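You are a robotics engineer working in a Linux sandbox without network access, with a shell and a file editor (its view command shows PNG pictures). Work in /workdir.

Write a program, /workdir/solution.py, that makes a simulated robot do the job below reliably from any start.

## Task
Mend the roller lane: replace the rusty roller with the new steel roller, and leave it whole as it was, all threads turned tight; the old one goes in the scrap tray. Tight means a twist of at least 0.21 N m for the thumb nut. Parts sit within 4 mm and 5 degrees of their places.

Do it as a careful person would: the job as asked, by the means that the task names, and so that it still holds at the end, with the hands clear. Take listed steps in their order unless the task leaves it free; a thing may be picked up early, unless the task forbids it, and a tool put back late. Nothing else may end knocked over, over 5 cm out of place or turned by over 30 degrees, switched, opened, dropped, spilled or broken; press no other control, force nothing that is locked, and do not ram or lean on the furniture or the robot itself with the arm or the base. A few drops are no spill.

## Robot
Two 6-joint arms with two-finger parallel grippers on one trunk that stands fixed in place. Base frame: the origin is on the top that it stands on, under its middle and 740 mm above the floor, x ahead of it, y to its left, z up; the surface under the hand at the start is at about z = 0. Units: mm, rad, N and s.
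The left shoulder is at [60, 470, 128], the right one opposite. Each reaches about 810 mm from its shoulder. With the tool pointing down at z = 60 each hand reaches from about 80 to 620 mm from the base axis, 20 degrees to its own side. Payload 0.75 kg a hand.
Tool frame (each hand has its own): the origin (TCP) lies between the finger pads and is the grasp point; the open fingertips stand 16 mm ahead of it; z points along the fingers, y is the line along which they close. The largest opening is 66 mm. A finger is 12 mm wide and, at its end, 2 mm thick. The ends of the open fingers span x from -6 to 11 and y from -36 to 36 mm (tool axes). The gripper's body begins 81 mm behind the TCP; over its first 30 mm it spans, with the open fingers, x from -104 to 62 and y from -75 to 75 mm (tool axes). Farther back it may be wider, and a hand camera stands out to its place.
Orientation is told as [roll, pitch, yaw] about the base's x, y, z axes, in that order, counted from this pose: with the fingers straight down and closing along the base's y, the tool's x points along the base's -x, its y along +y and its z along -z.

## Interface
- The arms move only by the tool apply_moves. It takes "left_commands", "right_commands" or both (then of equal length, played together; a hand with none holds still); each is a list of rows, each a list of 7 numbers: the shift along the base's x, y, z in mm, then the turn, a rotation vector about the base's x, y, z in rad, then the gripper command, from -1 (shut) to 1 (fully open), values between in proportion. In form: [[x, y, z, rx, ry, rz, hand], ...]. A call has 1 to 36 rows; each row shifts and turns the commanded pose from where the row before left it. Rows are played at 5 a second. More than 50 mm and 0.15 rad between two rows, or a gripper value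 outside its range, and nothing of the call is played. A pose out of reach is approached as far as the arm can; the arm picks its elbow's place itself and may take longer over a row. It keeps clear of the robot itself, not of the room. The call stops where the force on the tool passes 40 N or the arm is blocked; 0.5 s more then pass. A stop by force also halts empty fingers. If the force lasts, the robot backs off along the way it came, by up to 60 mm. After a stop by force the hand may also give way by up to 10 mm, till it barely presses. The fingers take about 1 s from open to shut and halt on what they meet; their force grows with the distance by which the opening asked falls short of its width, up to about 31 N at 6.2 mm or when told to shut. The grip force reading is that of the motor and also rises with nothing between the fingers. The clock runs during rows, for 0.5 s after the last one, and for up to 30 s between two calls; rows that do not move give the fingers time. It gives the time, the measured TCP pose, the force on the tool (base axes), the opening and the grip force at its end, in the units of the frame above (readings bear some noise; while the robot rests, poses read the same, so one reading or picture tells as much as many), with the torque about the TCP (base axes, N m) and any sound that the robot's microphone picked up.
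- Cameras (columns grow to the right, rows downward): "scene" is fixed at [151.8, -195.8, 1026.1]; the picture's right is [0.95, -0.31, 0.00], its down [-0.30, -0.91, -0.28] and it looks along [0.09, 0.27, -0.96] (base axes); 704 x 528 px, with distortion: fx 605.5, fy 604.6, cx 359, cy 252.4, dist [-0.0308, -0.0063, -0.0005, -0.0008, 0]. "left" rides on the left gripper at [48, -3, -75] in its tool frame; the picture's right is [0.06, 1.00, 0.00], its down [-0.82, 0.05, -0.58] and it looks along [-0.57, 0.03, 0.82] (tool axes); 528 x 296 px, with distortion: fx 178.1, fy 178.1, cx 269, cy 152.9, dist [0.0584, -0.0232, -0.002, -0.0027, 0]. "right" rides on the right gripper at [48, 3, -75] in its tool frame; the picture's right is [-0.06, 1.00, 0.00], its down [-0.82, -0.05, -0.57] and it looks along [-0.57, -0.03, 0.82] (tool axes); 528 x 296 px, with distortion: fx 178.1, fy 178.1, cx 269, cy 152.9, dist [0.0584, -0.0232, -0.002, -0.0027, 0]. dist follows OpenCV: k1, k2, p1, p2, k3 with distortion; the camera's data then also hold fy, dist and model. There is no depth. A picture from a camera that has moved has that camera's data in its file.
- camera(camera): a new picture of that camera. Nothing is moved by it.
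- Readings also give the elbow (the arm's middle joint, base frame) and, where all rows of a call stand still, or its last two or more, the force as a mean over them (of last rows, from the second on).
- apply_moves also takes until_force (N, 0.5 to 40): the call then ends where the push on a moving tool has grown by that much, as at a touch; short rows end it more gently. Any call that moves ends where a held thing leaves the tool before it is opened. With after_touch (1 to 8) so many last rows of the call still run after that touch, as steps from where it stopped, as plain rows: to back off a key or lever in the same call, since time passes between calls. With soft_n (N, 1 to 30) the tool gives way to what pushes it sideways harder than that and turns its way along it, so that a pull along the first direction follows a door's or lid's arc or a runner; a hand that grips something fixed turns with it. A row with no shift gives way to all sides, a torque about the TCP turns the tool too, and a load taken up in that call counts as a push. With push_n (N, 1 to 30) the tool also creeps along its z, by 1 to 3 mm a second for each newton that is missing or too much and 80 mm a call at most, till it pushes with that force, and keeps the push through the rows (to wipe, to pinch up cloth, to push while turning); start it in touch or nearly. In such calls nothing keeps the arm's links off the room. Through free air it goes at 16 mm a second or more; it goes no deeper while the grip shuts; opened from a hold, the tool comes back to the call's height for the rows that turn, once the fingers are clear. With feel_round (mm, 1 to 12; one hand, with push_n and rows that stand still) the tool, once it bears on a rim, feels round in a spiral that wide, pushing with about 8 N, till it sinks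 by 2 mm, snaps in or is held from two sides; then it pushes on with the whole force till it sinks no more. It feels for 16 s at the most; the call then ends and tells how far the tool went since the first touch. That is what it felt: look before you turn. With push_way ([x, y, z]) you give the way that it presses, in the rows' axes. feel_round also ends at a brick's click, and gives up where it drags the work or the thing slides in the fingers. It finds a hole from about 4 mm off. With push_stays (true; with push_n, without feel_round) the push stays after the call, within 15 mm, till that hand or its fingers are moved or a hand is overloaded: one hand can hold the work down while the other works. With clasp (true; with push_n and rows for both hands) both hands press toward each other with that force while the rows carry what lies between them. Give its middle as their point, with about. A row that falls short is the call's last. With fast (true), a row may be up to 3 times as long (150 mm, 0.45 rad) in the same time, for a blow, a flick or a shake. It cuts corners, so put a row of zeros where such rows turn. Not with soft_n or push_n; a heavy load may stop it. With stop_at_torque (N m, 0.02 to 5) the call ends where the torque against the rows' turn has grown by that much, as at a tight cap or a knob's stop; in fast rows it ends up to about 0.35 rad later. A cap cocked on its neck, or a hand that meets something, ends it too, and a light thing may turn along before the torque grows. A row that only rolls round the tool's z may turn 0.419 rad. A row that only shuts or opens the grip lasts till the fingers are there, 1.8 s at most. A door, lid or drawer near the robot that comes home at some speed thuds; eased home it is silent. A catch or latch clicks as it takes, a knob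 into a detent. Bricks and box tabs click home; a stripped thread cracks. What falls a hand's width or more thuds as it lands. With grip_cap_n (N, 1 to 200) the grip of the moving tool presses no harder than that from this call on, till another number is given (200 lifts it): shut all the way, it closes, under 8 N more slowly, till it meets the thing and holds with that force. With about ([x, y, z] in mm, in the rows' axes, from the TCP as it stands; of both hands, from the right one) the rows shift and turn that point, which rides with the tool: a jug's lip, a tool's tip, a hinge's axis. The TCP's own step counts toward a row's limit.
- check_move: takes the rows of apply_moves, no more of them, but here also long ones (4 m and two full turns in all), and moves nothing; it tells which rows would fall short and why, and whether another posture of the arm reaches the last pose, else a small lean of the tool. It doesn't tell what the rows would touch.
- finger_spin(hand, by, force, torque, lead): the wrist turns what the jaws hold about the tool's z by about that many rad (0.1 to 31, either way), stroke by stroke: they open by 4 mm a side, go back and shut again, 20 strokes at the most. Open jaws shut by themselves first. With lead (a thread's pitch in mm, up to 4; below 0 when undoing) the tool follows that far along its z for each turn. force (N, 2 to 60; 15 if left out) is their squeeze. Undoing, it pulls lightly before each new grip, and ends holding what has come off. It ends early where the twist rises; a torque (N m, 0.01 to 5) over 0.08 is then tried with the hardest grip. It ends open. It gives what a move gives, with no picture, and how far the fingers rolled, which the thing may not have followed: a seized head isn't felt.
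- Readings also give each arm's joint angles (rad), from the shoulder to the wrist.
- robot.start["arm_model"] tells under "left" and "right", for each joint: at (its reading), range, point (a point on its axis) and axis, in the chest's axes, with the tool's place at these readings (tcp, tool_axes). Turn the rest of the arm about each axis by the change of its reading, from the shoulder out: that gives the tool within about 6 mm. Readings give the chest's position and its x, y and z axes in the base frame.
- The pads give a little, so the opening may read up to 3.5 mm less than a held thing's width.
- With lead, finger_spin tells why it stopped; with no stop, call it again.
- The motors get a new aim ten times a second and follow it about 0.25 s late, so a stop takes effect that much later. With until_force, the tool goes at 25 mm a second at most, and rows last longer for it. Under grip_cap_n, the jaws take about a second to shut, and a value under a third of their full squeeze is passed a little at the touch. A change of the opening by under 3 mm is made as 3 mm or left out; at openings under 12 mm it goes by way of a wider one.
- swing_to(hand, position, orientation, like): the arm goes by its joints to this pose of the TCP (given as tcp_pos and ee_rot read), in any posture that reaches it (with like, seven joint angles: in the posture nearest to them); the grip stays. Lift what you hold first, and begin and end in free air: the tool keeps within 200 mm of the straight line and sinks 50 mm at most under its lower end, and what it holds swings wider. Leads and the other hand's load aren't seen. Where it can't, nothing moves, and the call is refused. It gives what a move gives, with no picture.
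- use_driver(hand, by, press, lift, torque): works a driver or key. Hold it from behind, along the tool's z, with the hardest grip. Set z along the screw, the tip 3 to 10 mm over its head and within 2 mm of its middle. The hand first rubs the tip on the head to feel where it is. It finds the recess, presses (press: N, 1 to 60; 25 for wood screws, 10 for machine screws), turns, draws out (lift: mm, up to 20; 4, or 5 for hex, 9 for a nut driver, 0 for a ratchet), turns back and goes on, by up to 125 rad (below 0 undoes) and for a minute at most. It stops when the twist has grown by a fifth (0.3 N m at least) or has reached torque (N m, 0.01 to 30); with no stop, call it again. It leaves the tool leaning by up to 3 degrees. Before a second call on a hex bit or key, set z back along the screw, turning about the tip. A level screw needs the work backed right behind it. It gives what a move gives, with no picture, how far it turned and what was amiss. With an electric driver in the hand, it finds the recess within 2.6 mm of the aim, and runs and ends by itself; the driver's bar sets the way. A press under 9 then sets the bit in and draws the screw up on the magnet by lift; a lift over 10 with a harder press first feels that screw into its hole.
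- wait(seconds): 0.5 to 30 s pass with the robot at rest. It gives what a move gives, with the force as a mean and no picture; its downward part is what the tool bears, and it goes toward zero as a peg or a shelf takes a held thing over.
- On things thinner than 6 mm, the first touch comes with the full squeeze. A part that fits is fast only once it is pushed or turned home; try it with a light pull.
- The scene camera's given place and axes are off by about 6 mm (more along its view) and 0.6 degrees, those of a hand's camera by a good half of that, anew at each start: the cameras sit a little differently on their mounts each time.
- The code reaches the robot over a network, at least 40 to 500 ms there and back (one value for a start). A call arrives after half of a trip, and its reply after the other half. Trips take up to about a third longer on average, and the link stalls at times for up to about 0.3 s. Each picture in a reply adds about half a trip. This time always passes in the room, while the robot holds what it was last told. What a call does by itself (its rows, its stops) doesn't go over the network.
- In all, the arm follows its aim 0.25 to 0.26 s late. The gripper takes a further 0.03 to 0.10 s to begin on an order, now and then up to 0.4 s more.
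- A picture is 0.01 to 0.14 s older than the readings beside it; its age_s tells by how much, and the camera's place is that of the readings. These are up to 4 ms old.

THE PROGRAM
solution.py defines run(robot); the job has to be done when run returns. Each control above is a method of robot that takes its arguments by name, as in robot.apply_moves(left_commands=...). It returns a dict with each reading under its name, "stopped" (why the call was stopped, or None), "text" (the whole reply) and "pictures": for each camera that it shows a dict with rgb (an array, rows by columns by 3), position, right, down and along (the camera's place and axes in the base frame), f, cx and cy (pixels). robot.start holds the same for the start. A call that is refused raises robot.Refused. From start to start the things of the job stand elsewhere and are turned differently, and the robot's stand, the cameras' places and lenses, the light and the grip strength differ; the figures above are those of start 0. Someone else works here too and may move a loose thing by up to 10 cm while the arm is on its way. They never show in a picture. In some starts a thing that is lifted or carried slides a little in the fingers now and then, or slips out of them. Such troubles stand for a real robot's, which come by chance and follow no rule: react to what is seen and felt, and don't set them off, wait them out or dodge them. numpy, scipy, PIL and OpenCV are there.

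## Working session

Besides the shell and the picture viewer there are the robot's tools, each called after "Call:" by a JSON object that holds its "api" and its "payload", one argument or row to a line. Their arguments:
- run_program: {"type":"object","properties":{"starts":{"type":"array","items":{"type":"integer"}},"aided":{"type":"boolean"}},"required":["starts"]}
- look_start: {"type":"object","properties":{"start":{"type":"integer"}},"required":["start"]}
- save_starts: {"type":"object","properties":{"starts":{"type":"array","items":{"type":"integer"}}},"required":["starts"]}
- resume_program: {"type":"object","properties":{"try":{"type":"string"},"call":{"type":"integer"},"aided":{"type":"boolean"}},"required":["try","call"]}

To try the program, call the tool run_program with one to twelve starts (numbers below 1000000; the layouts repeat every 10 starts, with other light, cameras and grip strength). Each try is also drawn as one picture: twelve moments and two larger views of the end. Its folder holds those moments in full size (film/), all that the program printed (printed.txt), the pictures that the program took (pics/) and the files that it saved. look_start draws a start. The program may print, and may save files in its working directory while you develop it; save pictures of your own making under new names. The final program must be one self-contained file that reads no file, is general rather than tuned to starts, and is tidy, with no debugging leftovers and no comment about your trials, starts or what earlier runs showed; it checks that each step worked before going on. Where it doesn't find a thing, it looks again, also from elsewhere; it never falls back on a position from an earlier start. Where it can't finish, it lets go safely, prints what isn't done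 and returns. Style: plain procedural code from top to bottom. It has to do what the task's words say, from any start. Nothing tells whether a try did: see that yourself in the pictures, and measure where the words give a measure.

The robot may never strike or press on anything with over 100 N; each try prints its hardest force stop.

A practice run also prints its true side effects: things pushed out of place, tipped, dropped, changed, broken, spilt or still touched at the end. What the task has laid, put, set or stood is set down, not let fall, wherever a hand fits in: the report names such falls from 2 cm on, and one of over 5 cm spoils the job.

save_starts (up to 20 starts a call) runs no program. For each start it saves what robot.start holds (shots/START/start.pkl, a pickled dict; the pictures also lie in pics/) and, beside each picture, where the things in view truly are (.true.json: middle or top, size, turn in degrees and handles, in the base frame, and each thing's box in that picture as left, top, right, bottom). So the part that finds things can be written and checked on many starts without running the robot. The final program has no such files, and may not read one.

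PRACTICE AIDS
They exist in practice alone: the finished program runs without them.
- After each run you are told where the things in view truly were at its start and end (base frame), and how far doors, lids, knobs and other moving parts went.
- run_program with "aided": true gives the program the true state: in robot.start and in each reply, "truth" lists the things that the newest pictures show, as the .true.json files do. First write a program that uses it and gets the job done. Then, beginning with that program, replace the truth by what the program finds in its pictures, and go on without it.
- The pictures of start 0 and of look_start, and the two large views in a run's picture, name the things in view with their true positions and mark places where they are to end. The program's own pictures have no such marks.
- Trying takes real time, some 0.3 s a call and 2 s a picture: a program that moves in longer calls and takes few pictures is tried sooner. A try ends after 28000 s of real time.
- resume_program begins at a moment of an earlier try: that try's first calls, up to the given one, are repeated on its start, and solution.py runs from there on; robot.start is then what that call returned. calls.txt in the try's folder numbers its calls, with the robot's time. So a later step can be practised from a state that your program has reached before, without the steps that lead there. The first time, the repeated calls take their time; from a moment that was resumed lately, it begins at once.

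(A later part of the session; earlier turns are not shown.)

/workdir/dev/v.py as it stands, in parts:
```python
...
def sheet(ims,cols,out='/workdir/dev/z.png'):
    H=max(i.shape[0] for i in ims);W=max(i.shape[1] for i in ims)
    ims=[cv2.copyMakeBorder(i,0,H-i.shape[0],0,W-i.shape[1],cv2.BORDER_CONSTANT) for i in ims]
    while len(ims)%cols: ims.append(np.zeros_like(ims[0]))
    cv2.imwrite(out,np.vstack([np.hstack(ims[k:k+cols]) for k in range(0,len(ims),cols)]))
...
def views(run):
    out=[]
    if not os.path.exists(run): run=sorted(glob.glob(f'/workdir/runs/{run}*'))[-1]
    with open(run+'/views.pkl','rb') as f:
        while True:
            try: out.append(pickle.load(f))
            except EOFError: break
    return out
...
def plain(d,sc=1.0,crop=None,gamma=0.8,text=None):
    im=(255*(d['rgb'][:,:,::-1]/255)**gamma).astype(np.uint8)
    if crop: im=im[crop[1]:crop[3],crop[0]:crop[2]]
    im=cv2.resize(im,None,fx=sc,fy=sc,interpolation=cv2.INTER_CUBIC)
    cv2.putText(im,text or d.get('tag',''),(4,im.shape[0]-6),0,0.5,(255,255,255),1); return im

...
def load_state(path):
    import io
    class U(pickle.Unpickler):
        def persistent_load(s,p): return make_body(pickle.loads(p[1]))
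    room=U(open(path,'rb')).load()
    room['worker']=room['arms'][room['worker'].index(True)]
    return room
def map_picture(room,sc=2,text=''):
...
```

```bash
cd /workdir && cat src/i_fallen.py src/h_nut.py
```

```text
# ---------------------------------------------------------------- finding a part that has fallen

RANDOM = np.random.default_rng(0)
ALOFT = 210.0
LEVEL = 8.0
LEVELS = np.arange(4.0, 150, LEVEL)
SPACE = np.vstack([np.dstack([GRID, np.full(GRID.shape[:2], z)]) for z in LEVELS])


def traces(room, view, stuff):
    """For each cell above the bench: 1 if the picture shows this material there and no known thing accounts for it,
    -1 if it shows another, 0 if it does not tell."""
    eye = inv(view["T"])
    pixels = np.dstack(np.meshgrid(*(np.arange(0, size, 2) for size in view["free"].shape[::-1])))
    things = [(thing["body"], eye @ thing["at"]) for thing in lying_about(room)]
    depth, material = cast(things, rays(view, pixels).reshape(-1, 3))
    known = cv2.dilate(np.float32(material == stuff).reshape(pixels.shape[:2]), np.ones((3, 3)))
    seen = apply(eye, SPACE)
    places = project(view, seen)
    colour = cv2.morphologyEx(view["maps"][stuff][::2, ::2], cv2.MORPH_CLOSE, np.ones((9, 9) if stuff == RED else (1, 1)))
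    sign = sample(np.minimum(2 * colour - 1, 1 - known), places / 2)
    hidden = seen[..., 2] > sample(np.float32(np.minimum(depth, 1e4)).reshape(known.shape), places / 2)
    tells = usable(view, places) & (seen[..., 2] > 0.3 * norm(seen, axis=2)) & ~hidden
    return (sign * tells).reshape(len(LEVELS), *GRID.shape[:2]) * ~covered([room["tray"]] * (stuff == RED), 25)


def best_match(votes, part, last):
    """The pose at which a part best fills the cells that the pictures' traces agree on, and its score."""
    volume = sum(votes) / (sum(np.abs(vote) for vote in votes) + 1)
    length, width, _ = part["shapes"][0]["body"]["solids"][0][2]
    inner = np.c_[np.linspace(4 - length, length - 4, 17), np.resize([-0.4 * width, 0.4 * width], 17)]
    beside = [inner[::2] * [1, 0] + [0, side * (width + 16)] for side in (-1, 1)]
    outer = np.vstack(beside + [[-length - 16, 0], [length + 16, 0]] * 2)

    def values(lines, offsets):
        x, y, z, yaw, slope = lines.T[:, :, None]
        level = x + 1j * y + (offsets[:, 0] * np.cos(slope) + 1j * offsets[:, 1]) * np.exp(1j * yaw)
        z = z - offsets[:, 0] * np.sin(slope)
        level = (level - complex(*GRID[0, 0])) / CELL
        cells = [np.maximum(z - LEVELS[0], 0) / LEVEL, level.imag, level.real]
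        return np.where(z > 3, map_coordinates(volume, cells, order=1), -1)

    seeds = RANDOM.choice(SPACE.reshape(-1, 3)[volume.ravel() >= min(0.4, volume.max())], 40000)
    slopes = RANDOM.normal(0, 0.2, len(seeds)) * RANDOM.integers(2, size=len(seeds))
    lines = np.c_[seeds, yaw_of(last) + RANDOM.uniform(-0.5, 0.5, len(seeds)) * np.pi, slopes]
    for spread in np.geomspace(10, 1, 9):
        lines[:, 4] *= length > 2 * width
        scores = values(lines, inner).mean(1) - np.maximum(values(lines, outer), 0).mean(1)
        scores -= norm(lines[:, :2] - last[:2, 3], axis=1) / 2500 + 0.1 * np.abs(lines[:, 4])
        best = lines[np.argsort(-scores)[:400]]
        lines = np.repeat(best, 10, 0) + RANDOM.normal(size=(4000, 5)) * spread * [1, 1, 0.7, 0.7 / length, 0.5 / length]
    return flat(*best[0, :4]) @ pose(turn=(0, best[0, 4], 0)), scores.max()


def fit_fallen(room, views, part, at, spread):
    """Fits a part's whole pose to the pictures in turn. Returns it, and the shares of its edges that are met."""
    cov, counts, lengthwise = np.diag(np.square(spread)), np.array([0, 20]), []
    for view in views:
        eye = inv(view["T"])
        others = [(thing["body"], eye @ thing["at"]) for thing in lying_about(room, part) if thing is not room["cradle"]]
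        result = fit(view, part["body"], eye @ at, eye @ at, cov + np.diag(LOCAL_ERROR ** 2), others)
        if result["share"] > 0.3:
            at, cov = view["T"] @ result["T"], result["cov"]
        counts += result["count"], result["expected"]
        lengthwise.append(result["lengthwise"])
    return at, counts[0] / counts[1], np.mean(lengthwise)


def recognise(room, views, part, guesses, scales):
    """Gives a part that of the guessed shapes and poses which fits the pictures best. Returns whether it fits well."""
    rolling = 1e-4 if part["kind"] == "roller" else 0.25
    spread = np.array([10, 6, 8, rolling, 0.06, 0.04] if part["half"][0] > 50 else [6, 6, 8, 0.2, 0.2, 0.3])
    fits = []
    for each, at in guesses:
        for scale in scales:
            at, share, lengthwise = fit_fallen(room, views, dict(part, **each), at, scale * spread)
        off_bench = ramp(abs(at[2, 3] - each["half"][2]), 1.5, 6)
        fits.append((share + 0.5 * lengthwise - 0.3 * (1 - at[2, 2]) - 0.15 * off_bench, share, each, at))
    _, share, each, at = max(fits, key=lambda entry: entry[0])
    if share > 0.8 * part["share"]:
        part.update(each, at=at)
    return share > 0.8 * part["share"]


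def ways_to_lie(part, at):
    """Each of a part's shapes, at the turns about a pose that the traces leave open."""
    for each in part["shapes"]:
        if each["kind"] != "bar":
            yield each, at
        elif each["half"][0] > 50:
            yield from ((each, at @ pose(turn=(roll_angle, 0, 0))) for roll_angle in (0, 0.6))
        else:
            yield from ((each, at @ flat(0, 0, 0, yaw)) for yaw in np.arange(0, 360, 40) * DEG)


def go_aloft(arm):
    """Raises a hand over anything that may have come to stick up."""
    rise(arm)
    T = where(arm)
    out = T[:2, 3] - arm["shoulder"]
    if T[2, 3] < ALOFT - 15:
        line(arm, flat(*(arm["shoulder"] + out * min(1, 495 / norm(out))), ALOFT, yaw_of(T @ POINT_DOWN)) @ POINT_DOWN)


def views_round(room, at):
    """Pictures of a place from several sides."""
    arm, views = nearest_arm(room, at), []
    rest(room, other_arm(room, arm))
    go_aloft(arm)
    set_grip(arm, FULL_OPENING)
    depth = depth_in(tall_things(room), CELL)
    for vantage in vantages(room, arm, at):
        if views and on_map(depth, vantage[:3, 3]) > 30:
            break
        travel(room, arm, vantage)
        views.append(take_view(room, arm))
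        locate(arm, views[-1], room["lane"], (0.5, 0, 0.002))
    return views


def find_fallen(room, part):
    """Looks for a lost part round where it was last, then all over the bench, and makes sure of it from close by."""
    last, lane = part["at"], room["lane"]
    for arm in room["arms"]:
        go_aloft(arm)
    find_again(room, room["worker"], lane)
    votes = [traces(room, view, part["stuff"]) for view in views_round(room, last)]
    for overview in overviews(room):
        votes.append(traces(room, overview, part["stuff"]))
        guess, score = best_match(votes, part, last)
        if score > 0.25:
            views = views_round(room, guess)
            votes += [traces(room, view, part["stuff"]) for view in views]
            guess, score = best_match(votes, part, last)
            if score > 0.3 and recognise(room, views, part, ways_to_lie(part, guess), (1, 0.5)):
                break
    else:
        raise Trouble(f"the {part['name']} cannot be found")
    part.update(lost=False, fallen=not scrapped(room, part), spot=None)
    off = inv(lane["at"] @ part["home"]) @ part["at"]
    height = np.clip(off[2, 3], 0, THREAD * (part["kind"] == "nut"))
    askew = part["half"][0] * norm(off[1:3, 0]) * (part["kind"] != "nut")
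    if part["lie"] == 0 and norm(off[:3, 3] - [0, 0, height]) + askew < 6:
        part.update(place=raised(part["home"], height), fallen=False)
        rebuild(room)


# ---------------------------------------------------------------- picking up a part that has fallen

def crowding(room, part, tool, tall):
    """How deep the open fingers and the gripper's body would be in other things at this pose of the tool."""
    outline = [[x, y, -81] for x in np.linspace(-104, 62, 9) for y in np.linspace(-75, 75, 9)]
    for side in (-1, 1):
        a, b, c, d = finger_corners(part["width"] + part["gap"] + 4, side)
        outline += [tip + share * (back - tip) for tip, back in ((b, a), (c, d), (c, a)) for share in np.linspace(0, 2.5, 8)]
    points = apply(tool, np.array(outline) + [0, 0, 2])
    depth = 0.5 * on_map(tall, points).max()
    for thing in lying_about(room, part):
        local = apply(inv(thing["at"]), points)
        depth += np.maximum(top_view(thing["body"], local[:, :2])[1] - local[:, 2], 0).sum()
    return depth


def choose_hold(room, part):
    """The arm and the shift of the usual hold, along a part or round it, that leave the fingers most room.

    The tool leans where it cannot reach the part upright.
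    """
    if part["kind"] == "nut":
        shifts = [flat(0, 0, 0, yaw) for yaw in np.arange(-90, 90, 30) * DEG]
    else:
        shifts = [flat(x, 0, 0) for x in np.unique(np.linspace(-0.3, 0.3, 9) * part["half"][0] * (part["half"][0] > 50))]
    tall, choices = depth_in(tall_things(room), CELL), []
    for arm, shift, lean in product(room["arms"], shifts, (0, 10, -10, 20, -20)):
        shift = shift @ pose(turn=(0, lean * DEG, 0))
        trial = dict(part, hold=shift @ part["shapes"][part["lie"]]["hold"])
        twist = twist_for(arm, trial, part["at"])
        if twist is not None:
            cost = crowding(room, part, tool_pose(arm, trial, part["at"], twist), tall) + 0.3 * abs(shift[0, 3]) + abs(lean)
            choices.append((cost + 50 * (arm is not room["worker"]) + RANDOM.uniform(0, 4), arm, shift))
    if not choices:
        lose(room, part, "lies out of reach")
    return min(choices, key=lambda choice: choice[0])[1:]


def pick_up_fallen(room, arm, part, shift):
    """Picks up a part that may lie aslant, feeling the way down. shift moves the usual hold.

    The close pictures may tell anew on which face it lies, unless the tool leans far.
    """
    rest(room, other_arm(room, arm))
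    go_aloft(arm)
    part["hold"] = shift @ part["shapes"][part["lie"]]["hold"]
    twist, views = reach(arm, part, part["at"]), []
    alike = [each for each in part["shapes"] if each["kind"] == part["kind"]]
    alike = alike if shift[2, 2] > 0.9 else [part["shapes"][part["lie"]]]

    def above(height):
        return tool_pose(arm, part, part["at"], twist) @ pose((0, 0, -height))

    travel(room, arm, backed(above(0), max(CRUISE, above(80)[2, 3])))
    for height in (70, 35):
        set_grip(arm, part["width"] + part["gap"])
        line(arm, above(height), 12)
        views.append(take_view(room, arm))
        if not recognise(room, views, part, [(each, part["at"]) for each in alike], (0.4,)):
            lose(room, part, "cannot be seen from close by")
        part["hold"] = shift @ part["hold"]
    set_grip(arm, part["width"] + part["gap"])
    settle(arm, above(30))
    if lower(arm, above(0), aslant=True) > 5:
        lose(room, part, "leaves the fingers no room")
    grip(room, arm, part)
    lift(room, arm, part, max(CRUISE, where(arm)[2, 3] + 90))


def check_way_up(room, arm):
    """Tells which way up a nut is in the fingers: a hub on top hides the red rim on the side away from the camera."""
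    nut, view = arm["held"], take_view(room, arm)
    across = arm["in_hand"][:3, 3] + [[(-x, y, -8) for x in np.arange(0, 20, 0.5)] for y in (-2, 0, 2)]
    rim = 20 * sample(view["maps"][RED], project(view, apply(inv(arm["mount"]), across))).mean()
    nut.update(nut["shapes"][0 if rim > 3 else 2], hold=nut["hold"])


def open_bench(room, arm, part):
    """The pose at which a part and a hand that leans along its x have most room, and the wrist stays off the trunk.

    Its y points more or less to or from the shoulder.
    """
    tall = tall_things(room)
    free = room["bare"] & ~covered(lying_about(room), 0) & ~tall
    space, high = depth_in(free, CELL) - depth_in(~free, CELL), depth_in(covered([room["lane"]], 60) | tall, CELL)
    leaning = np.linspace([-110, 0, 0], [90 if part["lean"] else 0, 0, 0], 11)
    under_hand = np.vstack([leaning + [0, y, 0] for y in np.linspace(-50, 50, 6)])
    under_part = np.linspace([0, -1, 0], [0, 1, 0], 41) * part["half"][0]

    def roominess(at):
        own, hand = on_map(space, apply(at, under_part)), np.minimum(on_map(space, apply(at, under_hand)), 40)
        return 4 * min(own.min(), 25) + 2 * hand.min() + hand.mean() - on_map(high, apply(at, 1.7 * leaning)).max()

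    spots = [facing(arm, bearing * DEG, radius, part["half"][2]) @ POINT_DOWN @ flat(0, 0, 0, (side + skew) * DEG)
             for bearing, side, skew in product(range(-90, 110, 3), (-90, 90), (0, -18, 18, -35, 35))
             for radius in range(320, 480 - 2 * abs(skew), 20)]
    return max((at for at in spots if norm(apply(at, 2.4 * leaning)[:, :2], axis=1).min() > 150), key=roominess)


def turn_over(room, arm):
    """Sets the held part down on open bench, takes it anew, and tips it onto its next face.

    The gripper's body keeps the rail from being tipped past its balance, so the leaving finger pushes it over.
    """
    part = arm["held"]
    lie, spot = part["lie"], open_bench(room, arm, part)
    set_down(room, arm, spot @ flat(0, 0, 0, np.pi / 2 * (part["half"][0] > 50)))
    heading = yaw_of(inv(part["at"] @ reach(arm, part, part["at"])) @ spot) * (part["kind"] == "nut")
    pick_up_fallen(room, arm, part, flat(0, 0, 0, heading) @ pose(turn=(0, part["lean"], 0)))
    if part["lie"] != lie:
        return
    quarters = np.round(yaw_of(inv(spot) @ where(arm) @ arm["in_hand"]) / (np.pi / 2))
    at = spot @ pose(turn=(0, -part["tip"], 0)) @ flat(0, 0, 0, quarters * np.pi / 2)
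    goal = raised(at, -apply(at, part["body"]["points"])[:, 2].min()) @ inv(arm["in_hand"])
    line(arm, raised(goal, 90), 12)
    line(arm, raised(goal, 20), 8)
    lower(arm, raised(goal, -8), 2.0)
    down = where(arm)
    let_go(arm, 3.2)
    part["lost"], away = True, -down[:2, 2] / norm(down[:2, 2])
    line(arm, nudged(down, np.r_[18 * away, -2, 0, 0, 0]), 2.5, free=False)
    line(arm, nudged(down, np.r_[48 * away, 12, 0, 0, 0]), 5)
    line(arm, raised(where(arm), 70), 12)
    line(arm, flat(*where(arm)[:2, 3], CRUISE, yaw_of(spot) + np.pi / 2 * quarters * (part["half"][0] > 50)) @ POINT_DOWN)


def put_right(room, part):
    """Finds a part that is lost, and lays one that has fallen upright on the bench."""
    for _ in range(8):
        if part["lost"]:
            find_fallen(room, part)
        if not part["fallen"]:
            return
        arm = next((arm for arm in room["arms"] if arm["held"]), None)
        if arm is None:
            arm, shift = choose_hold(room, part)
            pick_up_fallen(room, arm, part, shift)
            line(arm, tool_pose(arm, part, levelled(where(arm) @ arm["in_hand"]), np.eye(4)))
            if part["kind"] == "nut" and shift[2, 2] > 0.99:
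                check_way_up(room, arm)
        if part["lie"] > 0:
            turn_over(room, arm)
        else:
            put_on_bench(room, arm, [arm])
            part["fallen"] = False
    raise Trouble(f"the {part['name']} cannot be laid upright")


# ---------------------------------------------------------------- the thumb nuts

STROKE = 2.7
THREAD = 8.0
TIGHT = 0.21


def set_nut_height(room, nut, height):
    nut["place"] = raised(nut["home"], np.clip(height, 0, THREAD))
    rebuild(room)


def nut_height(nut):
    """How far a nut on its stud is above its seat."""
    return nut["place"][2, 3] - nut["home"][2, 3]


def regrip(room, arm, nut, angle):
    """Opens the fingers, turns the wrist to an angle clear of the rail, looks at the nut and grips it anew."""
    ease(arm)
    set_grip(arm, nut["width"] + nut["gap"])
    line(arm, raised(where(arm), 7 if arm["command"] is not None else 25))
    learn_command(arm)
    roll(arm, angle - wrist(arm))
    set_nut_height(room, nut, nut_height(nut) + offset_seen(room, arm, nut, 0.3)[2])
    at = position(room, nut)
    goal = tool_pose(arm, nut, at, flat(0, 0, 0, yaw_of(where(arm) @ POINT_DOWN) - yaw_of(at)))
    settle(arm, goal)
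    trim(arm, goal, 0.8)
    grip(room, arm, nut)


def turn_nut(room, arm, nut, angle, step, **options):
    """Turns the gripped nut till the wrist is at an angle. Returns why it stopped short, or None."""
    before = wrist(arm)
    stopped = roll(arm, angle - before, step, **options)
    set_nut_height(room, nut, nut_height(nut) + PITCH * (wrist(arm) - before) / (2 * np.pi))
    if not stopped:
        arm["friction"].append(abs(reading(arm, "ft_torque")[2]))
    return stopped


def comes_off(arm):
    """Pulls lightly. A free nut rises with the hand."""
    start = where(arm)
    for asked in np.arange(2.5, 13, 2.5):
        line(arm, raised(start, asked), free=False)
        risen = where(arm)[2, 3] - start[2, 3]
        if risen > 4.5:
            return True
        if asked - risen > 5.5 or reading(arm, "force")[2] < -13:
            break
    ease(arm)
    return False


def unscrew(room, arm, nut):
    approach(room, arm, nut)
    for _ in range(14):
        regrip(room, arm, nut, -STROKE)
        if turn_nut(room, arm, nut, STROKE, 0.4):
            raise Trouble(f"the {nut['name']} does not turn")
        if nut_height(nut) > THREAD - 0.1 and comes_off(arm):
            return lift(room, arm, nut)
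    raise Trouble(f"the {nut['name']} does not come off")


def start_nut(room, arm, nut):
    """Sets the held nut on its stud and gives it the first turn under a light push."""
    seat(room, arm, THREAD)
    arm["held"] = None
    set_nut_height(room, nut, THREAD)
    turn_nut(room, arm, nut, -STROKE, 0.2)


def tighten(arm):
    """Turns on in small steps. Returns whether the twist, less the wrist's own friction, came to be well over tight."""
    friction = np.percentile(arm["friction"], 70)
    twists = []
    while wrist(arm) > -STROKE and (len(twists) < 8 or max(twists) > 0.08):
        roll(arm, -0.05)
        twists.append(reading(arm, "ft_torque")[2] - friction)
        if len(twists) > 2 and min(twists[-2:]) > (1.7 if len(twists) < 30 else 1.35) * TIGHT:
            return True
    return False


def screw_down(room, arm, nut):
    """Runs a nut on its stud down to its seat and tightens it."""
    resisted = False
    for _ in range(20):
        regrip(room, arm, nut, STROKE)
        if resisted and nut_height(nut) < THREAD / 2:
            if tighten(arm):
                return
            resisted = False
            continue
        if nut_height(nut) > THREAD - 1.0:
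            lower(arm, raised(where(arm), -3), 1.5)
        resisted = turn_nut(room, arm, nut, -STROKE, 0.3 if nut_height(nut) > 2.2 else 0.12, stop_at_torque=0.12)
    raise Trouble(f"the {nut['name']} does not come tight")
```

```bash
cd /workdir && cat dev/mk.sh dev/final.sh; cat dev/x19.py; cat dev/x21.py; ls dev; cat dev/ed.py
```

```text
#!/bin/bash
# mk.sh runfile [state.pkl]
cd /workdir; (cat src/[a-y]*.py dev/devtail.py; [ -n "$2" ] && python3 dev/embed.py $2; cat $1) > solution.py; python3 -m py_compile solution.py
#!/bin/bash
cd /workdir; cat src/[a-y]*.py > solution.py; python3 -m py_compile solution.py; wc -l solution.py; md5sum solution.py
def run(robot):
    robot=_Robot(robot); room=restore(robot,_STATE,_CALLS); _DROP['room']=room
    carry_on(room)
    for arm in room['arms']: stand_clear(room,arm)
_DONE=set()
def _chance(part):
    key=(part['name'],_DROP['room']['step'])
    if key in _DONE: return 0
    _DONE.add(key)
    return 1.0 if key in (('near guide rail',4),('far guide rail',9),('near thumb nut',13)) else 0
_DROP['p']=_chance
base0.py
cross.py
cross2.py
devtail.py
drops.py
e1.py
e2.py
e3.py
e4.py
e5.py
e6.py
e7.py
ed.py
embed.py
empty.py
final.sh
inv.py
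inv2.py
inv3.py
k1.py
lg.sh
mk.sh
mounts.pkl
ov.py
rec.pkl
rec.py
rec2.py
refit.py
replay.py
show.py
spots.py
src_015
src_old
t.py
t1.py
t2.py
t3.py
t4.py
v.py
x1.py
x10.py
x11.py
x12.py
x13.py
x14.py
x15.py
x16.py
x17.py
x18.py
x19.py
x2.py
x20.py
x21.py
x3.py
x4.py
x5.py
x6.py
x7.py
x8.py
x9.py
z.png
z.py
z_src.png
z_src_031.png
def sub(path,a,b,n=1):
    path='/workdir/'+path
    s=open(path).read(); assert s.count(a)>=1,(path,a)
    if n==1: assert s.count(a)==1,(path,a,s.count(a))
    open(path,'w').write(s.replace(a,b))
def redef(path,name,text):
    import re
    path='/workdir/'+path; s=open(path).read(); a=s.index('def '+name+'(')
    m=re.search(r'\n\n\n(?=\S)',s[a:]); b=a+m.start()+1 if m else len(s)
    open(path,'w').write(s[:a]+text.lstrip('\n')+s[b:] if text else s[:a]+s[b+2:])
```

```bash
cd /workdir && cat dev/devtail.py; grep -n "SHORT\|Trouble\|CHECKPOINT" runs/040_start135/log.txt | tail -40; tail -20 runs/040_start134/log.txt
```

```text
# ======== development logging
import pickle as _pk, os as _os, time as _time, functools as _ft, base64 as _b64, zlib as _zl
_LOG=open('log.txt','w'); _N={'views':0,'calls':0,'depth':0,'t':0,'truth':None}
np.set_printoptions(suppress=True,precision=2,linewidth=200)
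def log(*a):
    _LOG.write('  '*_N['depth']+' '.join(str(np.round(x,2)) if isinstance(x,(float,np.floating)) else str(x) for x in a)+'\n'); _LOG.flush()
def vec(T): return np.r_[T[:3,3],turn_of(T)/DEG]
def xyzw(T): return None if T is None else np.round(np.r_[T[:3,3],yaw_of(T)/DEG],1)
def dg(a,b): return gap(a,b)*[1,1,1,1/DEG,1/DEG,1/DEG]
def keep(tag,view,**k):
    d={a:b for a,b in view.items() if a not in('maps','rgb')}; d['rgb']=np.clip(view['rgb']+0.5,0,255).astype(np.uint8); d.update(k); d['tag']=f"{_N['views']} {tag}"
    with open('views.pkl','ab') as f: _pk.dump(d,f)
    view['n']=_N['views']; _N['views']+=1; return view['n']
def brief(arm):
    r=arm['reply']; h=arm['hand']
    return f"F={r[h+'_force']} T={r[h+'_ft_torque']} o={r[h+'_opening']} g={r[h+'_gripper_force']}"+(f" STOP={r['stopped']}" if r['stopped'] else '')
class _Robot:
    def __init__(s,r): s._r=r; s.start=r.start; s.Refused=r.Refused
    def __getattr__(s,n):
        f=getattr(s._r,n)
        def g(**k):
            _N['calls']+=1; r=f(**k); _N['t']=r.get('t',_N['t'])
            if 'truth' in r: _N['truth']=r['truth']
            for l in r['text'].split('\n'):
                if 'sound' in l or 'heard' in l: log('SOUND',l)
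                if 'out of reach' in l: log('SHORT',l[:200])
            if r.get('stopped'): log('STOPPED',r['stopped'])
            return r
        return g
def _strip(room):
    arms=[{k:v for k,v in a.items() if k not in('robot','reply')} for a in room['arms']]
    out={k:v for k,v in room.items() if k not in('robot','arms','worker')}
    out['arms']=arms; out['worker']=[a is room.get('worker') for a in room['arms']]
    return out
def checkpoint(room,tag):
    class P(_pk.Pickler):
        def persistent_id(s,o):
            if isinstance(o,dict) and 'solids' in o: return ('body',_pk.dumps(o['solids']))
    with open(f"state_{_N['calls']}.pkl",'wb') as f: P(f).dump(_strip(room))
    log('CHECKPOINT',_N['calls'],tag,'t',_N['t'],'cpu',round(_time.process_time()))
def restore(robot,state,calls):
    import io
    class U(_pk.Unpickler):
        def persistent_load(s,p): return make_body(_pk.loads(p[1]))
    room=U(io.BytesIO(_zl.decompress(_b64.b85decode(state)))).load(); _N['calls']=calls
    room['robot']=robot; r=robot.wait(seconds=0.5)
    room.setdefault('gains',1)
    for a in room['arms']: a['robot']=robot; note(a,r); a.setdefault('gains',1)
    room['worker']=room['arms'][room['worker'].index(True)]
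    return room
def _name(a):
    if isinstance(a,dict): return a.get('name') or a.get('hand')
    if isinstance(a,np.ndarray) and a.shape==(4,4): return str(xyzw(a))
    if isinstance(a,(int,float)): return str(round(a,2))
def _trace(name):
    f=globals()[name]
    @_ft.wraps(f)
    def g(*a,**k):
        log(name,*[n for n in map(_name,a) if n],f"[c{_N['calls']}]"); _N['depth']+=1
        try: r=f(*a,**k)
        except Trouble as e: _N['depth']-=1; log('TROUBLE',name,e); raise
        _N['depth']-=1
        if r is not None and name not in('approach','views_round'): log(' ->',xyzw(r) if isinstance(r,np.ndarray) and r.shape==(4,4) else r)
        return r
    globals()[name]=g
_FITS=[]
_fit=fit
def fit(view,body,T0,pivot,spread,others=(),reaches=(10,6,4,3)):
    r=_fit(view,body,T0,pivot,spread,others,reaches); _FITS[:]=[r]
    with open('fits.pkl','ab') as f: _pk.dump((view.get('n'),body['solids'],T0,pivot,spread,[(b['solids'],T) for b,T in others],reaches,r),f)
    return r
_tv=take_view
_hf=hide_fingers
def hide_fingers(view,*a):
    _hf(view,*a); view['n']=_N['views']
def take_view(room,arm):
    v=_tv(room,arm); keep(arm['hand'],v,tool=where(arm),mount=arm['mount'],truth=_N['truth']); return v
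_sv=scene_view
def scene_view(room):
    v=_sv(room); keep('scene',v); return v
_loc=locate
def locate(arm,view,thing,doubt,guess=None):
    b=where(arm); a=thing['at']; ok=_loc(arm,view,thing,doubt,guess); r=_FITS[0]
    log(f"v{view.get('n')} locate {thing['name']} {'ok' if ok else 'FAILED'} {r['share']:.2f}/{r['count']} at {xyzw(b@POINT_DOWN)} corr",np.round(dg(where(arm),b),1),'thing',np.round(dg(thing['at'],a)[[0,1,2,5]],1))
    return ok
_ch=check_hold
def check_hold(room,arm,view):
    ok=_ch(room,arm,view); r=_FITS[0]
    log(f"v{view.get('n')} hold {'ok' if ok else 'FAILED'} {r['share']:.2f}/{r['count']}",np.round(dg(arm['in_hand'],inv(arm['held']['hold']@POINT_DOWN)),1)); return ok
_se=search
def search(view,thing,near,*a):
    t=_time.process_time(); r=_se(view,thing,near,*a); log(f"v{view.get('n')} search {thing['name']}",xyzw(r[0]),r[1],'was',xyzw(near),f'{_time.process_time()-t:.1f}s'); return r
_low=lower
def lower(arm,goal,*a,**k):
    global follow
    L=follow; tr=[]
    def l2(arm,*b,**c):
        L(arm,*b,**c); d=gap(where(arm),goal); tr.append(f"{d[2]:.1f}({d[0]:.1f},{d[1]:.1f}):{reading(arm,'force')[2]:.0f}")
    follow=l2
    try: r=_low(arm,goal,*a,**k)
    finally: follow=L; log('lower',' '.join(tr))
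    return r
_roll=roll
def roll(arm,angle,*a,**k):
    b=where(arm); w=wrist(arm); r=_roll(arm,angle,*a,**k)
    log('roll',angle,'got',wrist(arm)-w,'shift',np.round(gap(where(arm),b)[:3],1),'tilt',np.round((where(arm)[:2,2]-b[:2,2])/DEG,1),brief(arm),k or ''); return r
_sg=set_grip
def set_grip(arm,o,**k):
    g=arm['grip']; r=_sg(arm,o,**k)
    if g!=arm['grip'] and o<15: log('grip',o,brief(arm))
    return r
_set=settle
def settle(arm,goal,*a,**k):
    c=_N['calls']; _set(arm,goal,*a,**k); log('settle',_N['calls']-c,np.round(dg(goal,where(arm)),1))
for _n in ('survey find_lane hunt inspect find_again approach pick_up lift set_down seat put_in_lane offset_seen share_bench unscrew comes_off screw_on work_down wiggle tighten screw_down take scrap refit lay_aside find_fallen put_right turn_over pick_up_fallen open_bench views_round put_on_bench stand_clear check_way_up').split():
    if _n in globals(): _trace(_n)
_per=persist
def persist(room,step,part):
    room['step']=room.get('step',-1)+1; checkpoint(room,f"before {room['step']} {part['name']}"); return _per(room,step,part)
def eul(T): return np.round(np.r_[T[:3,3],Rotation.from_matrix(T[:3,:3]).as_euler('xyz')/DEG])
def truth_of(part):
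    name=part['name'].replace('far ','').replace('near ','').replace('new','steel')
    tr=[(t['centre'],t['yaw'],t['tilt']) for t in _N['truth'] or [] if t['name']==name and 'centre' in t]
    return min(tr,key=lambda t:norm(np.array(t[0])-part['at'][:3,3])) if tr else None
_bm=best_match
def best_match(votes,part,last):
    r=_bm(votes,part,last); log('match',len(votes),eul(r[0]),r[1]); return r
_rec=recognise
def recognise(room,views,part,guesses,scales):
    ok=_rec(room,views,part,guesses,scales); log(f"v{views[-1].get('n')} recognise",ok,'lie',part['lie'],eul(part['at']),'TRUE',truth_of(part)); return ok
_ff=fit_fallen
def fit_fallen(room,views,part,at,spread):
    r=_ff(room,views,part,at,spread); _N.setdefault('ff',[]).append((part['lie'],round(r[1],2))); return r
_rec2=recognise
def recognise(*a):
    _N['ff']=[]; ok=_rec2(*a); log('  shares',{k:float(max(s for l,s in _N['ff'] if l==k)) for k,_ in _N['ff']}); return ok
_cw=check_way_up
def check_way_up(room,arm):
    a=arm['held']['lie']; _cw(room,arm); log('way up',a,'->',arm['held']['lie'])
_pr=put_right
def put_right(room,part):
    if part['lost'] or part['fallen']:
        room['part']=part['name']; checkpoint(room,'put_right '+part['name']); return _pr(room,part)
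_to=turn_over
def turn_over(room,arm):
    room['part']=arm['held']['name']; checkpoint(room,'turn_over'); return _to(room,arm)
_plan=plan
def plan(room):
    steps=_plan(room); room['steps']=[(s.__name__,p['name']) for s,p in steps]; return steps
def part_named(room,name): return [p for p in parts_of(room) if p['name']==name][0]
def carry_on(room):
    first=room['step']; room['step']-=1
    for s,n in room['steps'][first:]:
        persist(room,globals()[s],part_named(room,n))
# ---- practice drops: open the fingers after so many rows of a carry
_DROP={'rows':None,'room':None,'p':lambda part:0,'rng':np.random.default_rng(0),'max':45}
def _dropping(s,**k):
    room=_DROP['room']; key=[n for n in k if n.endswith('_commands')][0]
    arm=room and [a for a in room['arms'] if a['hand']==key[:-9]][0]
    send_=_Robot.__getattr__(s,'apply_moves')
    if not arm or not arm['held'] or _DROP['rows'] is None: return send_(**k)
    rows=k[key]
    if len(rows)<=_DROP['rows']: _DROP['rows']-=len(rows); return send_(**k)
    n=_DROP['rows']; _DROP['rows']=None
    wide=2*(arm['held']['width']+14)/66-1
    rows=[r[:6]+[wide if i>=n else r[6]] for i,r in enumerate(rows[:min(n+3,36)])]
    send_(**{key:rows}); r=send_(**{key:[[0]*6+[-1]]}); r['stopped']='practice drop: the held thing left the tool'
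    log('DROP',arm['held']['name'],r[arm['hand']+'_tcp_pos'],'opening',r[arm['hand']+'_opening'])
    return r
_Robot.apply_moves=_dropping
_lift=lift
def lift(room,arm,part,*a):
    _DROP['rows']=int(_DROP['rng'].integers(4,_DROP['max'])) if not part['fallen'] and _DROP['rng'].random()<_DROP['p'](part) else None
    return _lift(room,arm,part,*a)
_mr=make_room
def make_room(robot):
    _DROP['room']=_mr(robot); _DROP['rng']=np.random.default_rng(int(abs(robot.start['left_tcp_pos'][0])*10)+_DROP.get('seed',0)); return _DROP['room']
_run=run
def run(robot): _run(_Robot(robot))
34:CHECKPOINT 32 before 0 far thumb nut t 89.1 cpu 12
109:CHECKPOINT 152 before 1 far guide rail t 240.5 cpu 14
127:CHECKPOINT 184 before 2 far keeper bar t 275.1 cpu 14
145:CHECKPOINT 218 before 3 near thumb nut t 312.9 cpu 15
220:CHECKPOINT 332 before 4 near guide rail t 454.2 cpu 17
240:CHECKPOINT 350 put_right near guide rail t 476.6 cpu 18
277:      SHORT left hand out of reach, approached as far as the arm can: row 10 (row 10: the arm would meet the robot's body; short by 8.0 mm and 0.0 rad)
285:      SHORT left hand out of reach, approached as far as the arm can: row 1 (row 1: the arm would meet the robot's body; short by 9.0 mm and 0.017 rad)
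293:      SHORT left hand out of reach, approached as far as the arm can: row 1 (row 1: the arm would meet the robot's body; short by 10.0 mm and 0.017 rad)
301:      SHORT left hand out of reach, approached as far as the arm can: row 1 (row 1: the arm would meet the robot's body; short by 9.0 mm and 0.017 rad)
309:      SHORT left hand out of reach, approached as far as the arm can: row 1 (row 1: the arm would meet the robot's body; short by 10.0 mm and 0.017 rad)
317:      SHORT left hand out of reach, approached as far as the arm can: row 1 (row 1: the arm would meet the robot's body; short by 9.0 mm and 0.017 rad)
325:      SHORT left hand out of reach, approached as far as the arm can: row 1 (row 1: the arm would meet the robot's body; short by 10.0 mm and 0.017 rad)
328:  SHORT left hand out of reach, approached as far as the arm can: row 1 (row 1: the arm would meet the robot's body; short by 27.0 mm and 0.017 rad)
  v6 locate lane FAILED 0.00/0 at [249.5 740.3 260.6  55.1] corr [ 0.  0.  0.  0. -0. -0.] thing [ 0.  0.  0. -0.]
  hunt scrap tray 17.5 [c16]
    v7 search scrap tray [ 393.  -191.    17.5    2. ] 0.96 was [300.  100.   17.5   0. ] 0.4s
    inspect right scrap tray 3 [c18]
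      v8 search scrap tray [ 402.  -182.    17.5    0. ] 0.85 was [ 393.  -191.    17.5    2. ] 0.1s
      v8 locate scrap tray ok 0.92/86 at [ 391.3 -216.8  195.5   91.4] corr [-4.  -4.7 -0.4  0.   0.5  1. ] thing [ 0.2  0.5  0.  -0.1]
      v9 search scrap tray [ 396.2 -187.5   17.5    3.9] 0.04 was [ 393.2 -190.5   17.5    1.9] 0.1s
      v10 search scrap tray [ 477.2 -130.5   17.5   87.9] 0.08 was [ 393.2 -190.5   17.5    1.9] 0.1s
      v11 search scrap tray [ 411.2 -187.5   17.5    3.9] 0.61 was [ 393.2 -190.5   17.5    1.9] 0.1s
      v11 locate scrap tray ok 0.87/67 at [ 288.5 -276.5  201.2   39.5] corr [-1.6  2.3  0.1 -0.4  0.  -0. ] thing [ 2.5 -1.7  0.   0.2]
     -> True
  hunt new roller 30.0 [c26]
    v12 search new roller [-164.  -68.   30.  -90.] 0.74 was [300. 100.  30.   0.] 0.5s
    inspect right new roller 1 [c28]
      SHORT right hand out of reach, approached as far as the arm can: row 3 (row 3: the arm would meet the robot's body; short by 17.0 mm and 0.052 rad)
    TROUBLE inspect the right arm cannot get there
  TROUBLE hunt the right arm cannot get there
TROUBLE survey the right arm cannot get there
stand_clear left [c30]
stand_clear right [c30]
```

```bash
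cd /workdir && cat dev/v.py; cat dev/t3.py; ls runs/040_start134 runs/040_start134/pics
```

```text
import sys,pickle,json,time,glob,os
sys.path.insert(0,'/workdir')
for f in sorted(glob.glob('/workdir/src/[a-y]*.py')): exec(compile(open(f).read(),f,'exec'))
np.set_printoptions(suppress=True,precision=2,linewidth=170)
def overlay(view,things,sc=2.5,crop=None,text='',gamma=0.8,reach=3,others=()):
    im=(255*(view['rgb'][:,:,::-1]/255)**gamma).astype(np.uint8)
    im=cv2.resize(im,None,fx=sc,fy=sc,interpolation=cv2.INTER_CUBIC)
    for i,(b,T) in enumerate(things):
        pts,px,n,a,c=expected_edges(view,b,T,[t for j,t in enumerate(things) if j!=i]+list(others))
        if len(px)==0: continue
        off,ok=find_edges(view,px,n,a,c,reach)
        for p,nn,o,k in zip(px,n,off,ok):
            q=tuple(((p+0.5)*sc*16-8).astype(int))
            cv2.circle(im,q,18,(0,255,0) if k and abs(o)<1 else ((255,255,0) if k else (255,0,255)),-1,cv2.LINE_AA,4)
    if crop: im=im[int(crop[1]*sc):int(crop[3]*sc),int(crop[0]*sc):int(crop[2]*sc)].copy()
    cv2.putText(im,text,(4,im.shape[0]-6),0,0.5,(255,255,255),1)
    return im
def sheet(ims,cols,out='/workdir/dev/z.png'):
    H=max(i.shape[0] for i in ims);W=max(i.shape[1] for i in ims)
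    ims=[cv2.copyMakeBorder(i,0,H-i.shape[0],0,W-i.shape[1],cv2.BORDER_CONSTANT) for i in ims]
    while len(ims)%cols: ims.append(np.zeros_like(ims[0]))
    cv2.imwrite(out,np.vstack([np.hstack(ims[k:k+cols]) for k in range(0,len(ims),cols)]))
def start(s): return pickle.load(open(f'/workdir/shots/{s}/start.pkl','rb'))
def truth(s):
    T={}
    for c in ['scene','left','right']:
        for t in json.load(open(f'/workdir/shots/{s}/pics/000_{c}.true.json'))['things']:
            if 'centre' in t: T[(t['name'],tuple(t['centre']))]=t
    return list(T.values())
def true_lane(s):
    T=truth(s); t=[t for t in T if t['name']=='roller lane frame'][0]
    n=np.array([t['centre'] for t in T if t['name']=='steel roller' and t['centre'][2]>40]); n=n[np.argsort(-n[:,1])]
    d=n[-1]-n[0]
    return flat(*t['centre'][:2],0,np.arctan2(d[1],d[0]))
def vec(T): return np.r_[T[:3,3],turn_of(T)/DEG]
def tool(r,h='left'):
    T=np.eye(4); T[:3,:3]=Rotation.from_euler('xyz',r[h+'_ee_rot']).as_matrix()@np.diag([-1.,1,-1]); T[:3,3]=r[h+'_tcp_pos']; return T
def views(run):
    out=[]
    if not os.path.exists(run): run=sorted(glob.glob(f'/workdir/runs/{run}*'))[-1]
    with open(run+'/views.pkl','rb') as f:
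        while True:
            try: out.append(pickle.load(f))
            except EOFError: break
    return out
def live(d):
    d=dict(d); d['rgb']=d['rgb'].astype(np.float32); d['maps']=colour_maps(d['rgb']); return d
def plain(d,sc=1.0,crop=None,gamma=0.8,text=None):
    im=(255*(d['rgb'][:,:,::-1]/255)**gamma).astype(np.uint8)
    if crop: im=im[crop[1]:crop[3],crop[0]:crop[2]]
    im=cv2.resize(im,None,fx=sc,fy=sc,interpolation=cv2.INTER_CUBIC)
    cv2.putText(im,text or d.get('tag',''),(4,im.shape[0]-6),0,0.5,(255,255,255),1); return im

def lane_state(gone=0,rusty=3):
    solids=frame_solids()
    for k,x in enumerate(SLOTS): solids+=placed(roller_solids(RUST if k==rusty else STEEL),flat(x,0,AXLE_Z,np.pi/2))
    for y in (-SIDE_Y,SIDE_Y):
        if y<0 or gone<3: solids+=placed(bar_solids(12,GREY),flat(0,y,56))
        if y<0 or gone<2: solids+=placed(bar_solids(26,YELLOW),flat(0,y,75))
        if y<0 or gone<1: solids+=placed(nut_solids(),flat(0,y,96))
    return make_body(solids)

def fits(run):
    out=[]
    if not os.path.exists(run): run=sorted(glob.glob(f'/workdir/runs/{run}*'))[-1]
    with open(run+'/fits.pkl','rb') as f:
        while True:
            try: out.append(pickle.load(f))
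            except EOFError: break
    return out
def show_fit(run,n,k=-1,sc=1.6,crop=None,V=None,F=None):
    V=V or views(run); F=[f for f in (F or fits(run)) if f[0]==n]
    v=live(V[n])
    if not F: return plain(v,sc,crop)
    _,sol,T0,piv,spread,others,reaches,r=F[k]
    return overlay(v,[(make_body(sol),r['T'])],sc,crop,f"{n} {r['share']:.2f}/{r['count']}",others=[(make_body(s),T) for s,T in others])

def load_state(path):
    import io
    class U(pickle.Unpickler):
        def persistent_load(s,p): return make_body(pickle.loads(p[1]))
    room=U(open(path,'rb')).load()
    room['worker']=room['arms'][room['worker'].index(True)]
    return room
def map_picture(room,sc=2,text=''):
    im=np.zeros(GRID.shape[:2]+(3,),np.uint8)
    im[room['open']]=(60,60,60); im[room['bare']]=(60,110,150); im[tall_things(room)]//=2; im[tall_things(room),0]+=90
    for t in lying_about(room): im[covered([t],0)]={'lane':(255,120,0),'tray':(0,0,255),'bar':(0,255,255),'nut':(80,80,255)}.get(t['kind'],(220,220,220))
    im=cv2.resize(im,None,fx=sc,fy=sc,interpolation=cv2.INTER_NEAREST)
    for a in room['arms']:
        c=tuple(((a['shoulder']-GRID[0,0])/CELL*sc).astype(int))
        for r in (200,300,400,500): cv2.circle(im,c,int(r/CELL*sc),(0,160,0),1)
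    im=np.ascontiguousarray(im.transpose(1,0,2)[::-1,::-1])
    cv2.putText(im,text,(4,im.shape[0]-6),0,0.5,(255,255,255),1)
    return im
exec(open('/workdir/dev/v.py').read())
ims=[]
for s,step,side in [(s,*k) for s in range(110,120) for k in ((4,1),(9,0))]:
    run=glob.glob(f'runs/033_start{s}')[0]
    st=sorted(glob.glob(run+'/state_*.pkl'),key=lambda p:int(p.split('_')[-1][:-4]))
    rooms=[load_state(p) for p in st]
    room=[r for r in rooms if r.get('step')==step and not any(a['held'] for a in r['arms'])]
    if not room: continue
    room=room[0]; arm=room['worker']; arm['held']=room['stacks'][side][1]; im=map_picture(room,1,str(s)); H,W=im.shape[:2]
    for part,lie,col in ((room['stacks'][1][0],2,(255,0,255)),(room['stacks'][side][1],1,(0,255,0)))[1-side:]:
        arm['held']=part; t=time.process_time()
        p=dict(part,**part['shapes'][lie]); at=open_bench(room,arm,p); t=time.process_time()-t
        arm['held']=None
        for box_ in ([(-110,-50),(90*(lie==2),-50),(90*(lie==2),50),(-110,50)],[(0,-p['half'][0]),(0,p['half'][0])]):
            P=(apply(at,[(x,y,0) for x,y in box_])[:,:2]-GRID[0,0])/CELL
            cv2.polylines(im,[np.int32(np.c_[W-1-P[:,1],H-1-P[:,0]])],True,col,1)
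    ims.append(cv2.resize(im[30:200,20:260],None,fx=1.35,fy=1.35,interpolation=cv2.INTER_NEAREST))
print(t); sheet(ims,5)
runs/040_start134:
calls.txt
film
film.png
fits.pkl
log.txt
pics
printed.txt
solution.py
views.pkl

runs/040_start134/pics:
000_left.json
000_left.png
000_right.json
000_right.png
000_scene.json
000_scene.png
005_scene.json
005_scene.png
009_left.json
009_left.png
011_left.json
011_left.png
015_left.json
015_left.png
018_left.json
018_left.png
020_left.json
020_left.png
023_left.json
023_left.png
025_scene.json
025_scene.png
028_right.json
028_right.png
030_right.json
030_right.png
033_right.json
033_right.png
035_right.json
035_right.png
038_scene.json
038_scene.png
```

```bash
cd /workdir && cat > dev/t5.py <<'EOF'
exec(open('/workdir/dev/v.py').read())
V=views('040_start134')
ims=[plain(V[12],1.0)]
room=load_state('runs/040_start135/state_350.pkl')
ims.append(map_picture(room,2,'135'))
sheet(ims,2)
print(V[12]['T'], [ (a['shoulder']) for a in room['arms']])
EOF
python3 dev/t5.py; sed -n 236,290p runs/040_start135/log.txt; cat src/c_vision.py | sed -n '/^def from_above/,$p'
```

```text
[[  -0.02   -0.94    0.35 -109.55]
 [  -1.      0.02   -0.01  -76.05]
 [  -0.     -0.35   -0.94 1036.18]
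 [   0.      0.      0.      1.  ]] [array([ 60.1, 470. ]), array([  60.1, -470. ])]
    TROUBLE set_down the near guide rail slipped out of the fingers
  TROUBLE put_on_bench the near guide rail slipped out of the fingers
TROUBLE lay_aside the near guide rail slipped out of the fingers
grip 12.0 F=[-0.5, 3.7, -0.2] T=[0.06, 0.1, -0.07] o=12.1 g=0.0
CHECKPOINT 350 put_right near guide rail t 476.6 cpu 18
put_right near guide rail [c350]
  find_fallen near guide rail [c350]
    find_again left lane [c351]
      inspect left lane [c351]
        v57 search lane [294.4 206.5   0.  -76.1] 0.37 was [294.4 206.5   0.  -74.1] 0.6s
        v57 locate lane ok 0.67/496 at [268.  198.  200.2  15.4] corr [-0.  -0.2  0.6 -0.1 -0.1 -0. ] thing [0.1 0.1 0.  0. ]
       -> True
    views_round [185.  163.4 143.3 -75.8] [c354]
      v58 locate lane ok 0.65/325 at [163.2 157.6 200.8  15. ] corr [-0.   0.1 -0.4  0.  -0.1 -0. ] thing [0. 0. 0. 0.]
      v59 locate lane ok 0.59/295 at [ 96.7 180.1 201.5 -10.5] corr [ 0.2 -0.1 -0.4  0.1  0.1  0. ] thing [-0. -0.  0. -0.]
      v60 locate lane ok 0.57/405 at [ 236.4  239.5  197.1 -125.4] corr [-0.4  0.1  0.3  0.  -0.2 -0. ] thing [0.1 0.  0.  0. ]
      v61 locate lane ok 0.58/272 at [135.5 284.9 204.7 -68. ] corr [ 0.5 -0.3 -0.  -0.   0.2 -0. ] thing [-0.  0.  0. -0.]
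    match 5 [210. 181.  79.   0.   2. -74.] 0.78
    views_round [210.3 181.   79.1 -74.2] [c365]
      v63 locate lane ok 0.58/354 at [184.4 176.5 199.   16.1] corr [-0.3 -0.1 -0.3 -0.1 -0.1 -0. ] thing [0.  0.1 0.  0. ]
      v64 locate lane ok 0.63/305 at [122.3 188.3 201.9  -4.9] corr [ 0.1  0.1 -0.3  0.   0.   0.1] thing [-0.  0.  0. -0.]
      v65 locate lane ok 0.66/475 at [ 251.7  261.8  195.5 -120. ] corr [-0.  -0.   0.8  0.2  0.  -0.2] thing [0. 0. 0. 0.]
      v66 locate lane ok 0.57/292 at [154.1 290.3 206.8 -62.9] corr [ 0.4  0.1 -0.3 -0.1  0.2  0.1] thing [-0.1 -0.   0.  -0. ]
    match 9 [211. 181.  77.  -0.   1. -74.] 0.86
    v66 recognise True lie 0 [212. 184.  76.  -0.  -0. -74.] TRUE None
      shares {0: 0.87, 1: 0.72}
lay_aside near guide rail [c374]
  take left near guide rail [c374]
    pick_up left near guide rail [c374]
      approach left near guide rail [c374]
        v67 locate lane ok 0.81/401 at [212.3 182.8 144.  -74. ] corr [-0.2  0.5  0.4 -0.2  0.1 -0. ] thing [ 0.  -0.1  0.   0. ]
        v68 locate lane ok 0.89/401 at [213.2 177.5 122.8 -74. ] corr [ 0.   0.   0.2  0.1 -0.1 -0. ] thing [-0. -0.  0.  0.]
        settle 1 [ 0.3  0.6  0.5  0.   0.1 -0.1]
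        v69 locate lane ok 0.88/362 at [212.8 181.1  84.1 -73.8] corr [ 0.2  0.1 -0.5 -0.   0.   0. ] thing [-0.  -0.1  0.  -0. ]
        settle 2 [-0.8  0.9  1.   0.3  0.2 -0. ]
      grip 0 F=[-3.5, 6.5, 1.0] T=[-0.04, -0.11, 0.06] o=17.7 g=31.0
      lift left near guide rail [c385]
        v70 hold ok 1.00/154 [ 2.6  0.1 -0.7  0.1  0.1 -0.1]
  put_on_bench left [c388]
    share_bench [c388]
    set_down left [-90. 130.  13. -90.] [c388]
      SHORT left hand out of reach, approached as far as the arm can: row 10 (row 10: the arm would meet the robot's body; short by 8.0 mm and 0.0 rad)
    TROUBLE set_down the left arm cannot get there
  TROUBLE put_on_bench the left arm cannot get there
TROUBLE lay_aside the left arm cannot get there
lay_aside near guide rail [c389]
  put_on_bench left [c389]
    share_bench [c389]
    set_down left [-90. 160.  13. -90.] [c389]
      SHORT left hand out of reach, approached as far as the arm can: row 1 (row 1: the arm would meet the robot's body; short by 9.0 mm and 0.017 rad)
    TROUBLE set_down the left arm cannot get there
  TROUBLE put_on_bench the left arm cannot get there
TROUBLE lay_aside the left arm cannot get there
lay_aside near guide rail [c390]
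  put_on_bench left [c390]
def from_above(view, image, grid, height):
    """A picture's values at the places of a level grid, and which of those the picture shows."""
    seen = apply(inv(view["T"]), np.dstack([grid, np.full(grid.shape[:2], height)]))
    pixels = project(view, seen)
    shown = usable(view, pixels) & (seen[..., 2] > 0.3 * norm(seen, axis=2))
    return sample(image, pixels), shown.astype(np.float32)


def square_grid(centre, cells, size):
    steps = size * np.arange(-cells, cells + 1)
    return np.dstack(np.meshgrid(centre[0] + steps, centre[1] + steps))


def white_balance(picture):
    """A camera's gains that give the bench, the commonest brownish colour within reach, its usual tint."""
    view = make_view(picture)
    grid = np.dstack(np.meshgrid(np.arange(60, 460, 4.0), np.arange(-450, 450, 4.0)))
    colours, shown = from_above(view, cv2.GaussianBlur(view["rgb"], (0, 0), 1.5), grid, 0.0)
    casts = np.log((colours[(shown > 0) & (colours[..., 0] > 45)] + 0.5) / BROWN)
    casts -= casts.mean(1, keepdims=True)
    counts, edges, _ = np.histogram2d(casts[:, 0], casts[:, 2], 60, [(-0.3, 0.3)] * 2)
    red, blue = edges[list(np.unravel_index(cv2.GaussianBlur(counts, (0, 0), 1.5).argmax(), counts.shape))] + 0.005
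    return np.exp([-red, red + blue, -blue])


def top_view(body, grid):
    """Material and height of the body, seen from straight above, at the places of a grid in its frame."""
    material, top = np.full(grid.shape[:-1], BENCH), np.full(grid.shape[:-1], -np.inf)
    for axis, centre, half, stuff in body["solids"]:
        off = np.abs(grid - centre[:2]) / half[:2]
        hit = ((norm(off, axis=-1) if axis == 2 else off.max(-1)) <= 1) & (top < centre[2] + half[2])
        material[hit], top[hit] = stuff, centre[2] + half[2]
    return material, top


def depth_in(mask, size):
    """How far each cell lies inside a mask, in mm."""
    return size * np.minimum(cv2.distanceTransform(np.uint8(mask), cv2.DIST_L2, 5), 1000)


def search(view, thing, near, radius, turns, barred):
    """Looks for a thing that lies level within a radius of a pose, turned by one of the turns.

    Returns the best pose and its score, 1 for a perfect match. barred tells which places to leave out.
    """
    size = 2.0 if thing["half"][1] < 40 else 3.0
    cells, reach = int((norm(thing["half"][:2]) + 24) / size), int(radius / size)
    material, _ = top_view(thing["body"], square_grid((0, 0), cells, size))
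    grid = square_grid(near[:2, 3], cells + reach, size)
    value, shown = from_above(view, view["maps"][BENCH] + view["maps"][RED], grid, near[2, 3])
    foreign = cv2.blur(shown * (1 - value), (7, 7)) > 0.4
    alone = (depth_in(depth_in(foreign, size) < 55, size) > 62) | (thing["kind"] == "lane")
    layers = []
    for stuff in set(range(BLUE, HOLE)) & set(material.ravel()):
        inside = np.float32(material == stuff)
        if inside.sum() > 0.08 * (material != BENCH).sum() and (stuff != YELLOW or thing["kind"] != "nut"):
            away = depth_in(material != stuff, size)
            height = near[2, 3] + np.median([centre[2] for _, centre, _, other in thing["body"]["solids"] if other == stuff])
            value, shown = from_above(view, view["maps"][stuff], grid, height)
            ring = np.float32((away > 8) & (away < 22))
            layers += [(shown * (1.5 * (value * alone) - 0.5), inside / inside.sum()), (-shown * value, ring / ring.sum())]
    places = square_grid(near[:2, 3], reach, size)
    cost = 0.05 * norm(places - near[:2, 3], axis=2) / radius + 9 * barred(places)
    best = (near, -9.0)
    for turn in turns:
        yaw = yaw_of(near) + turn
        M = cv2.getRotationMatrix2D((cells, cells), -yaw / DEG, 1)
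        score = sum(cv2.matchTemplate(image, cv2.warpAffine(mask, M, mask.shape), cv2.TM_CCORR) for image, mask in layers)
        score = 2 * score / len(layers) - cost
        row, column = np.unravel_index(score.argmax(), score.shape)
        if score[row, column] > best[1]:
            best = (flat(*places[row, column], near[2, 3], yaw), float(score[row, column]))
    return best
```

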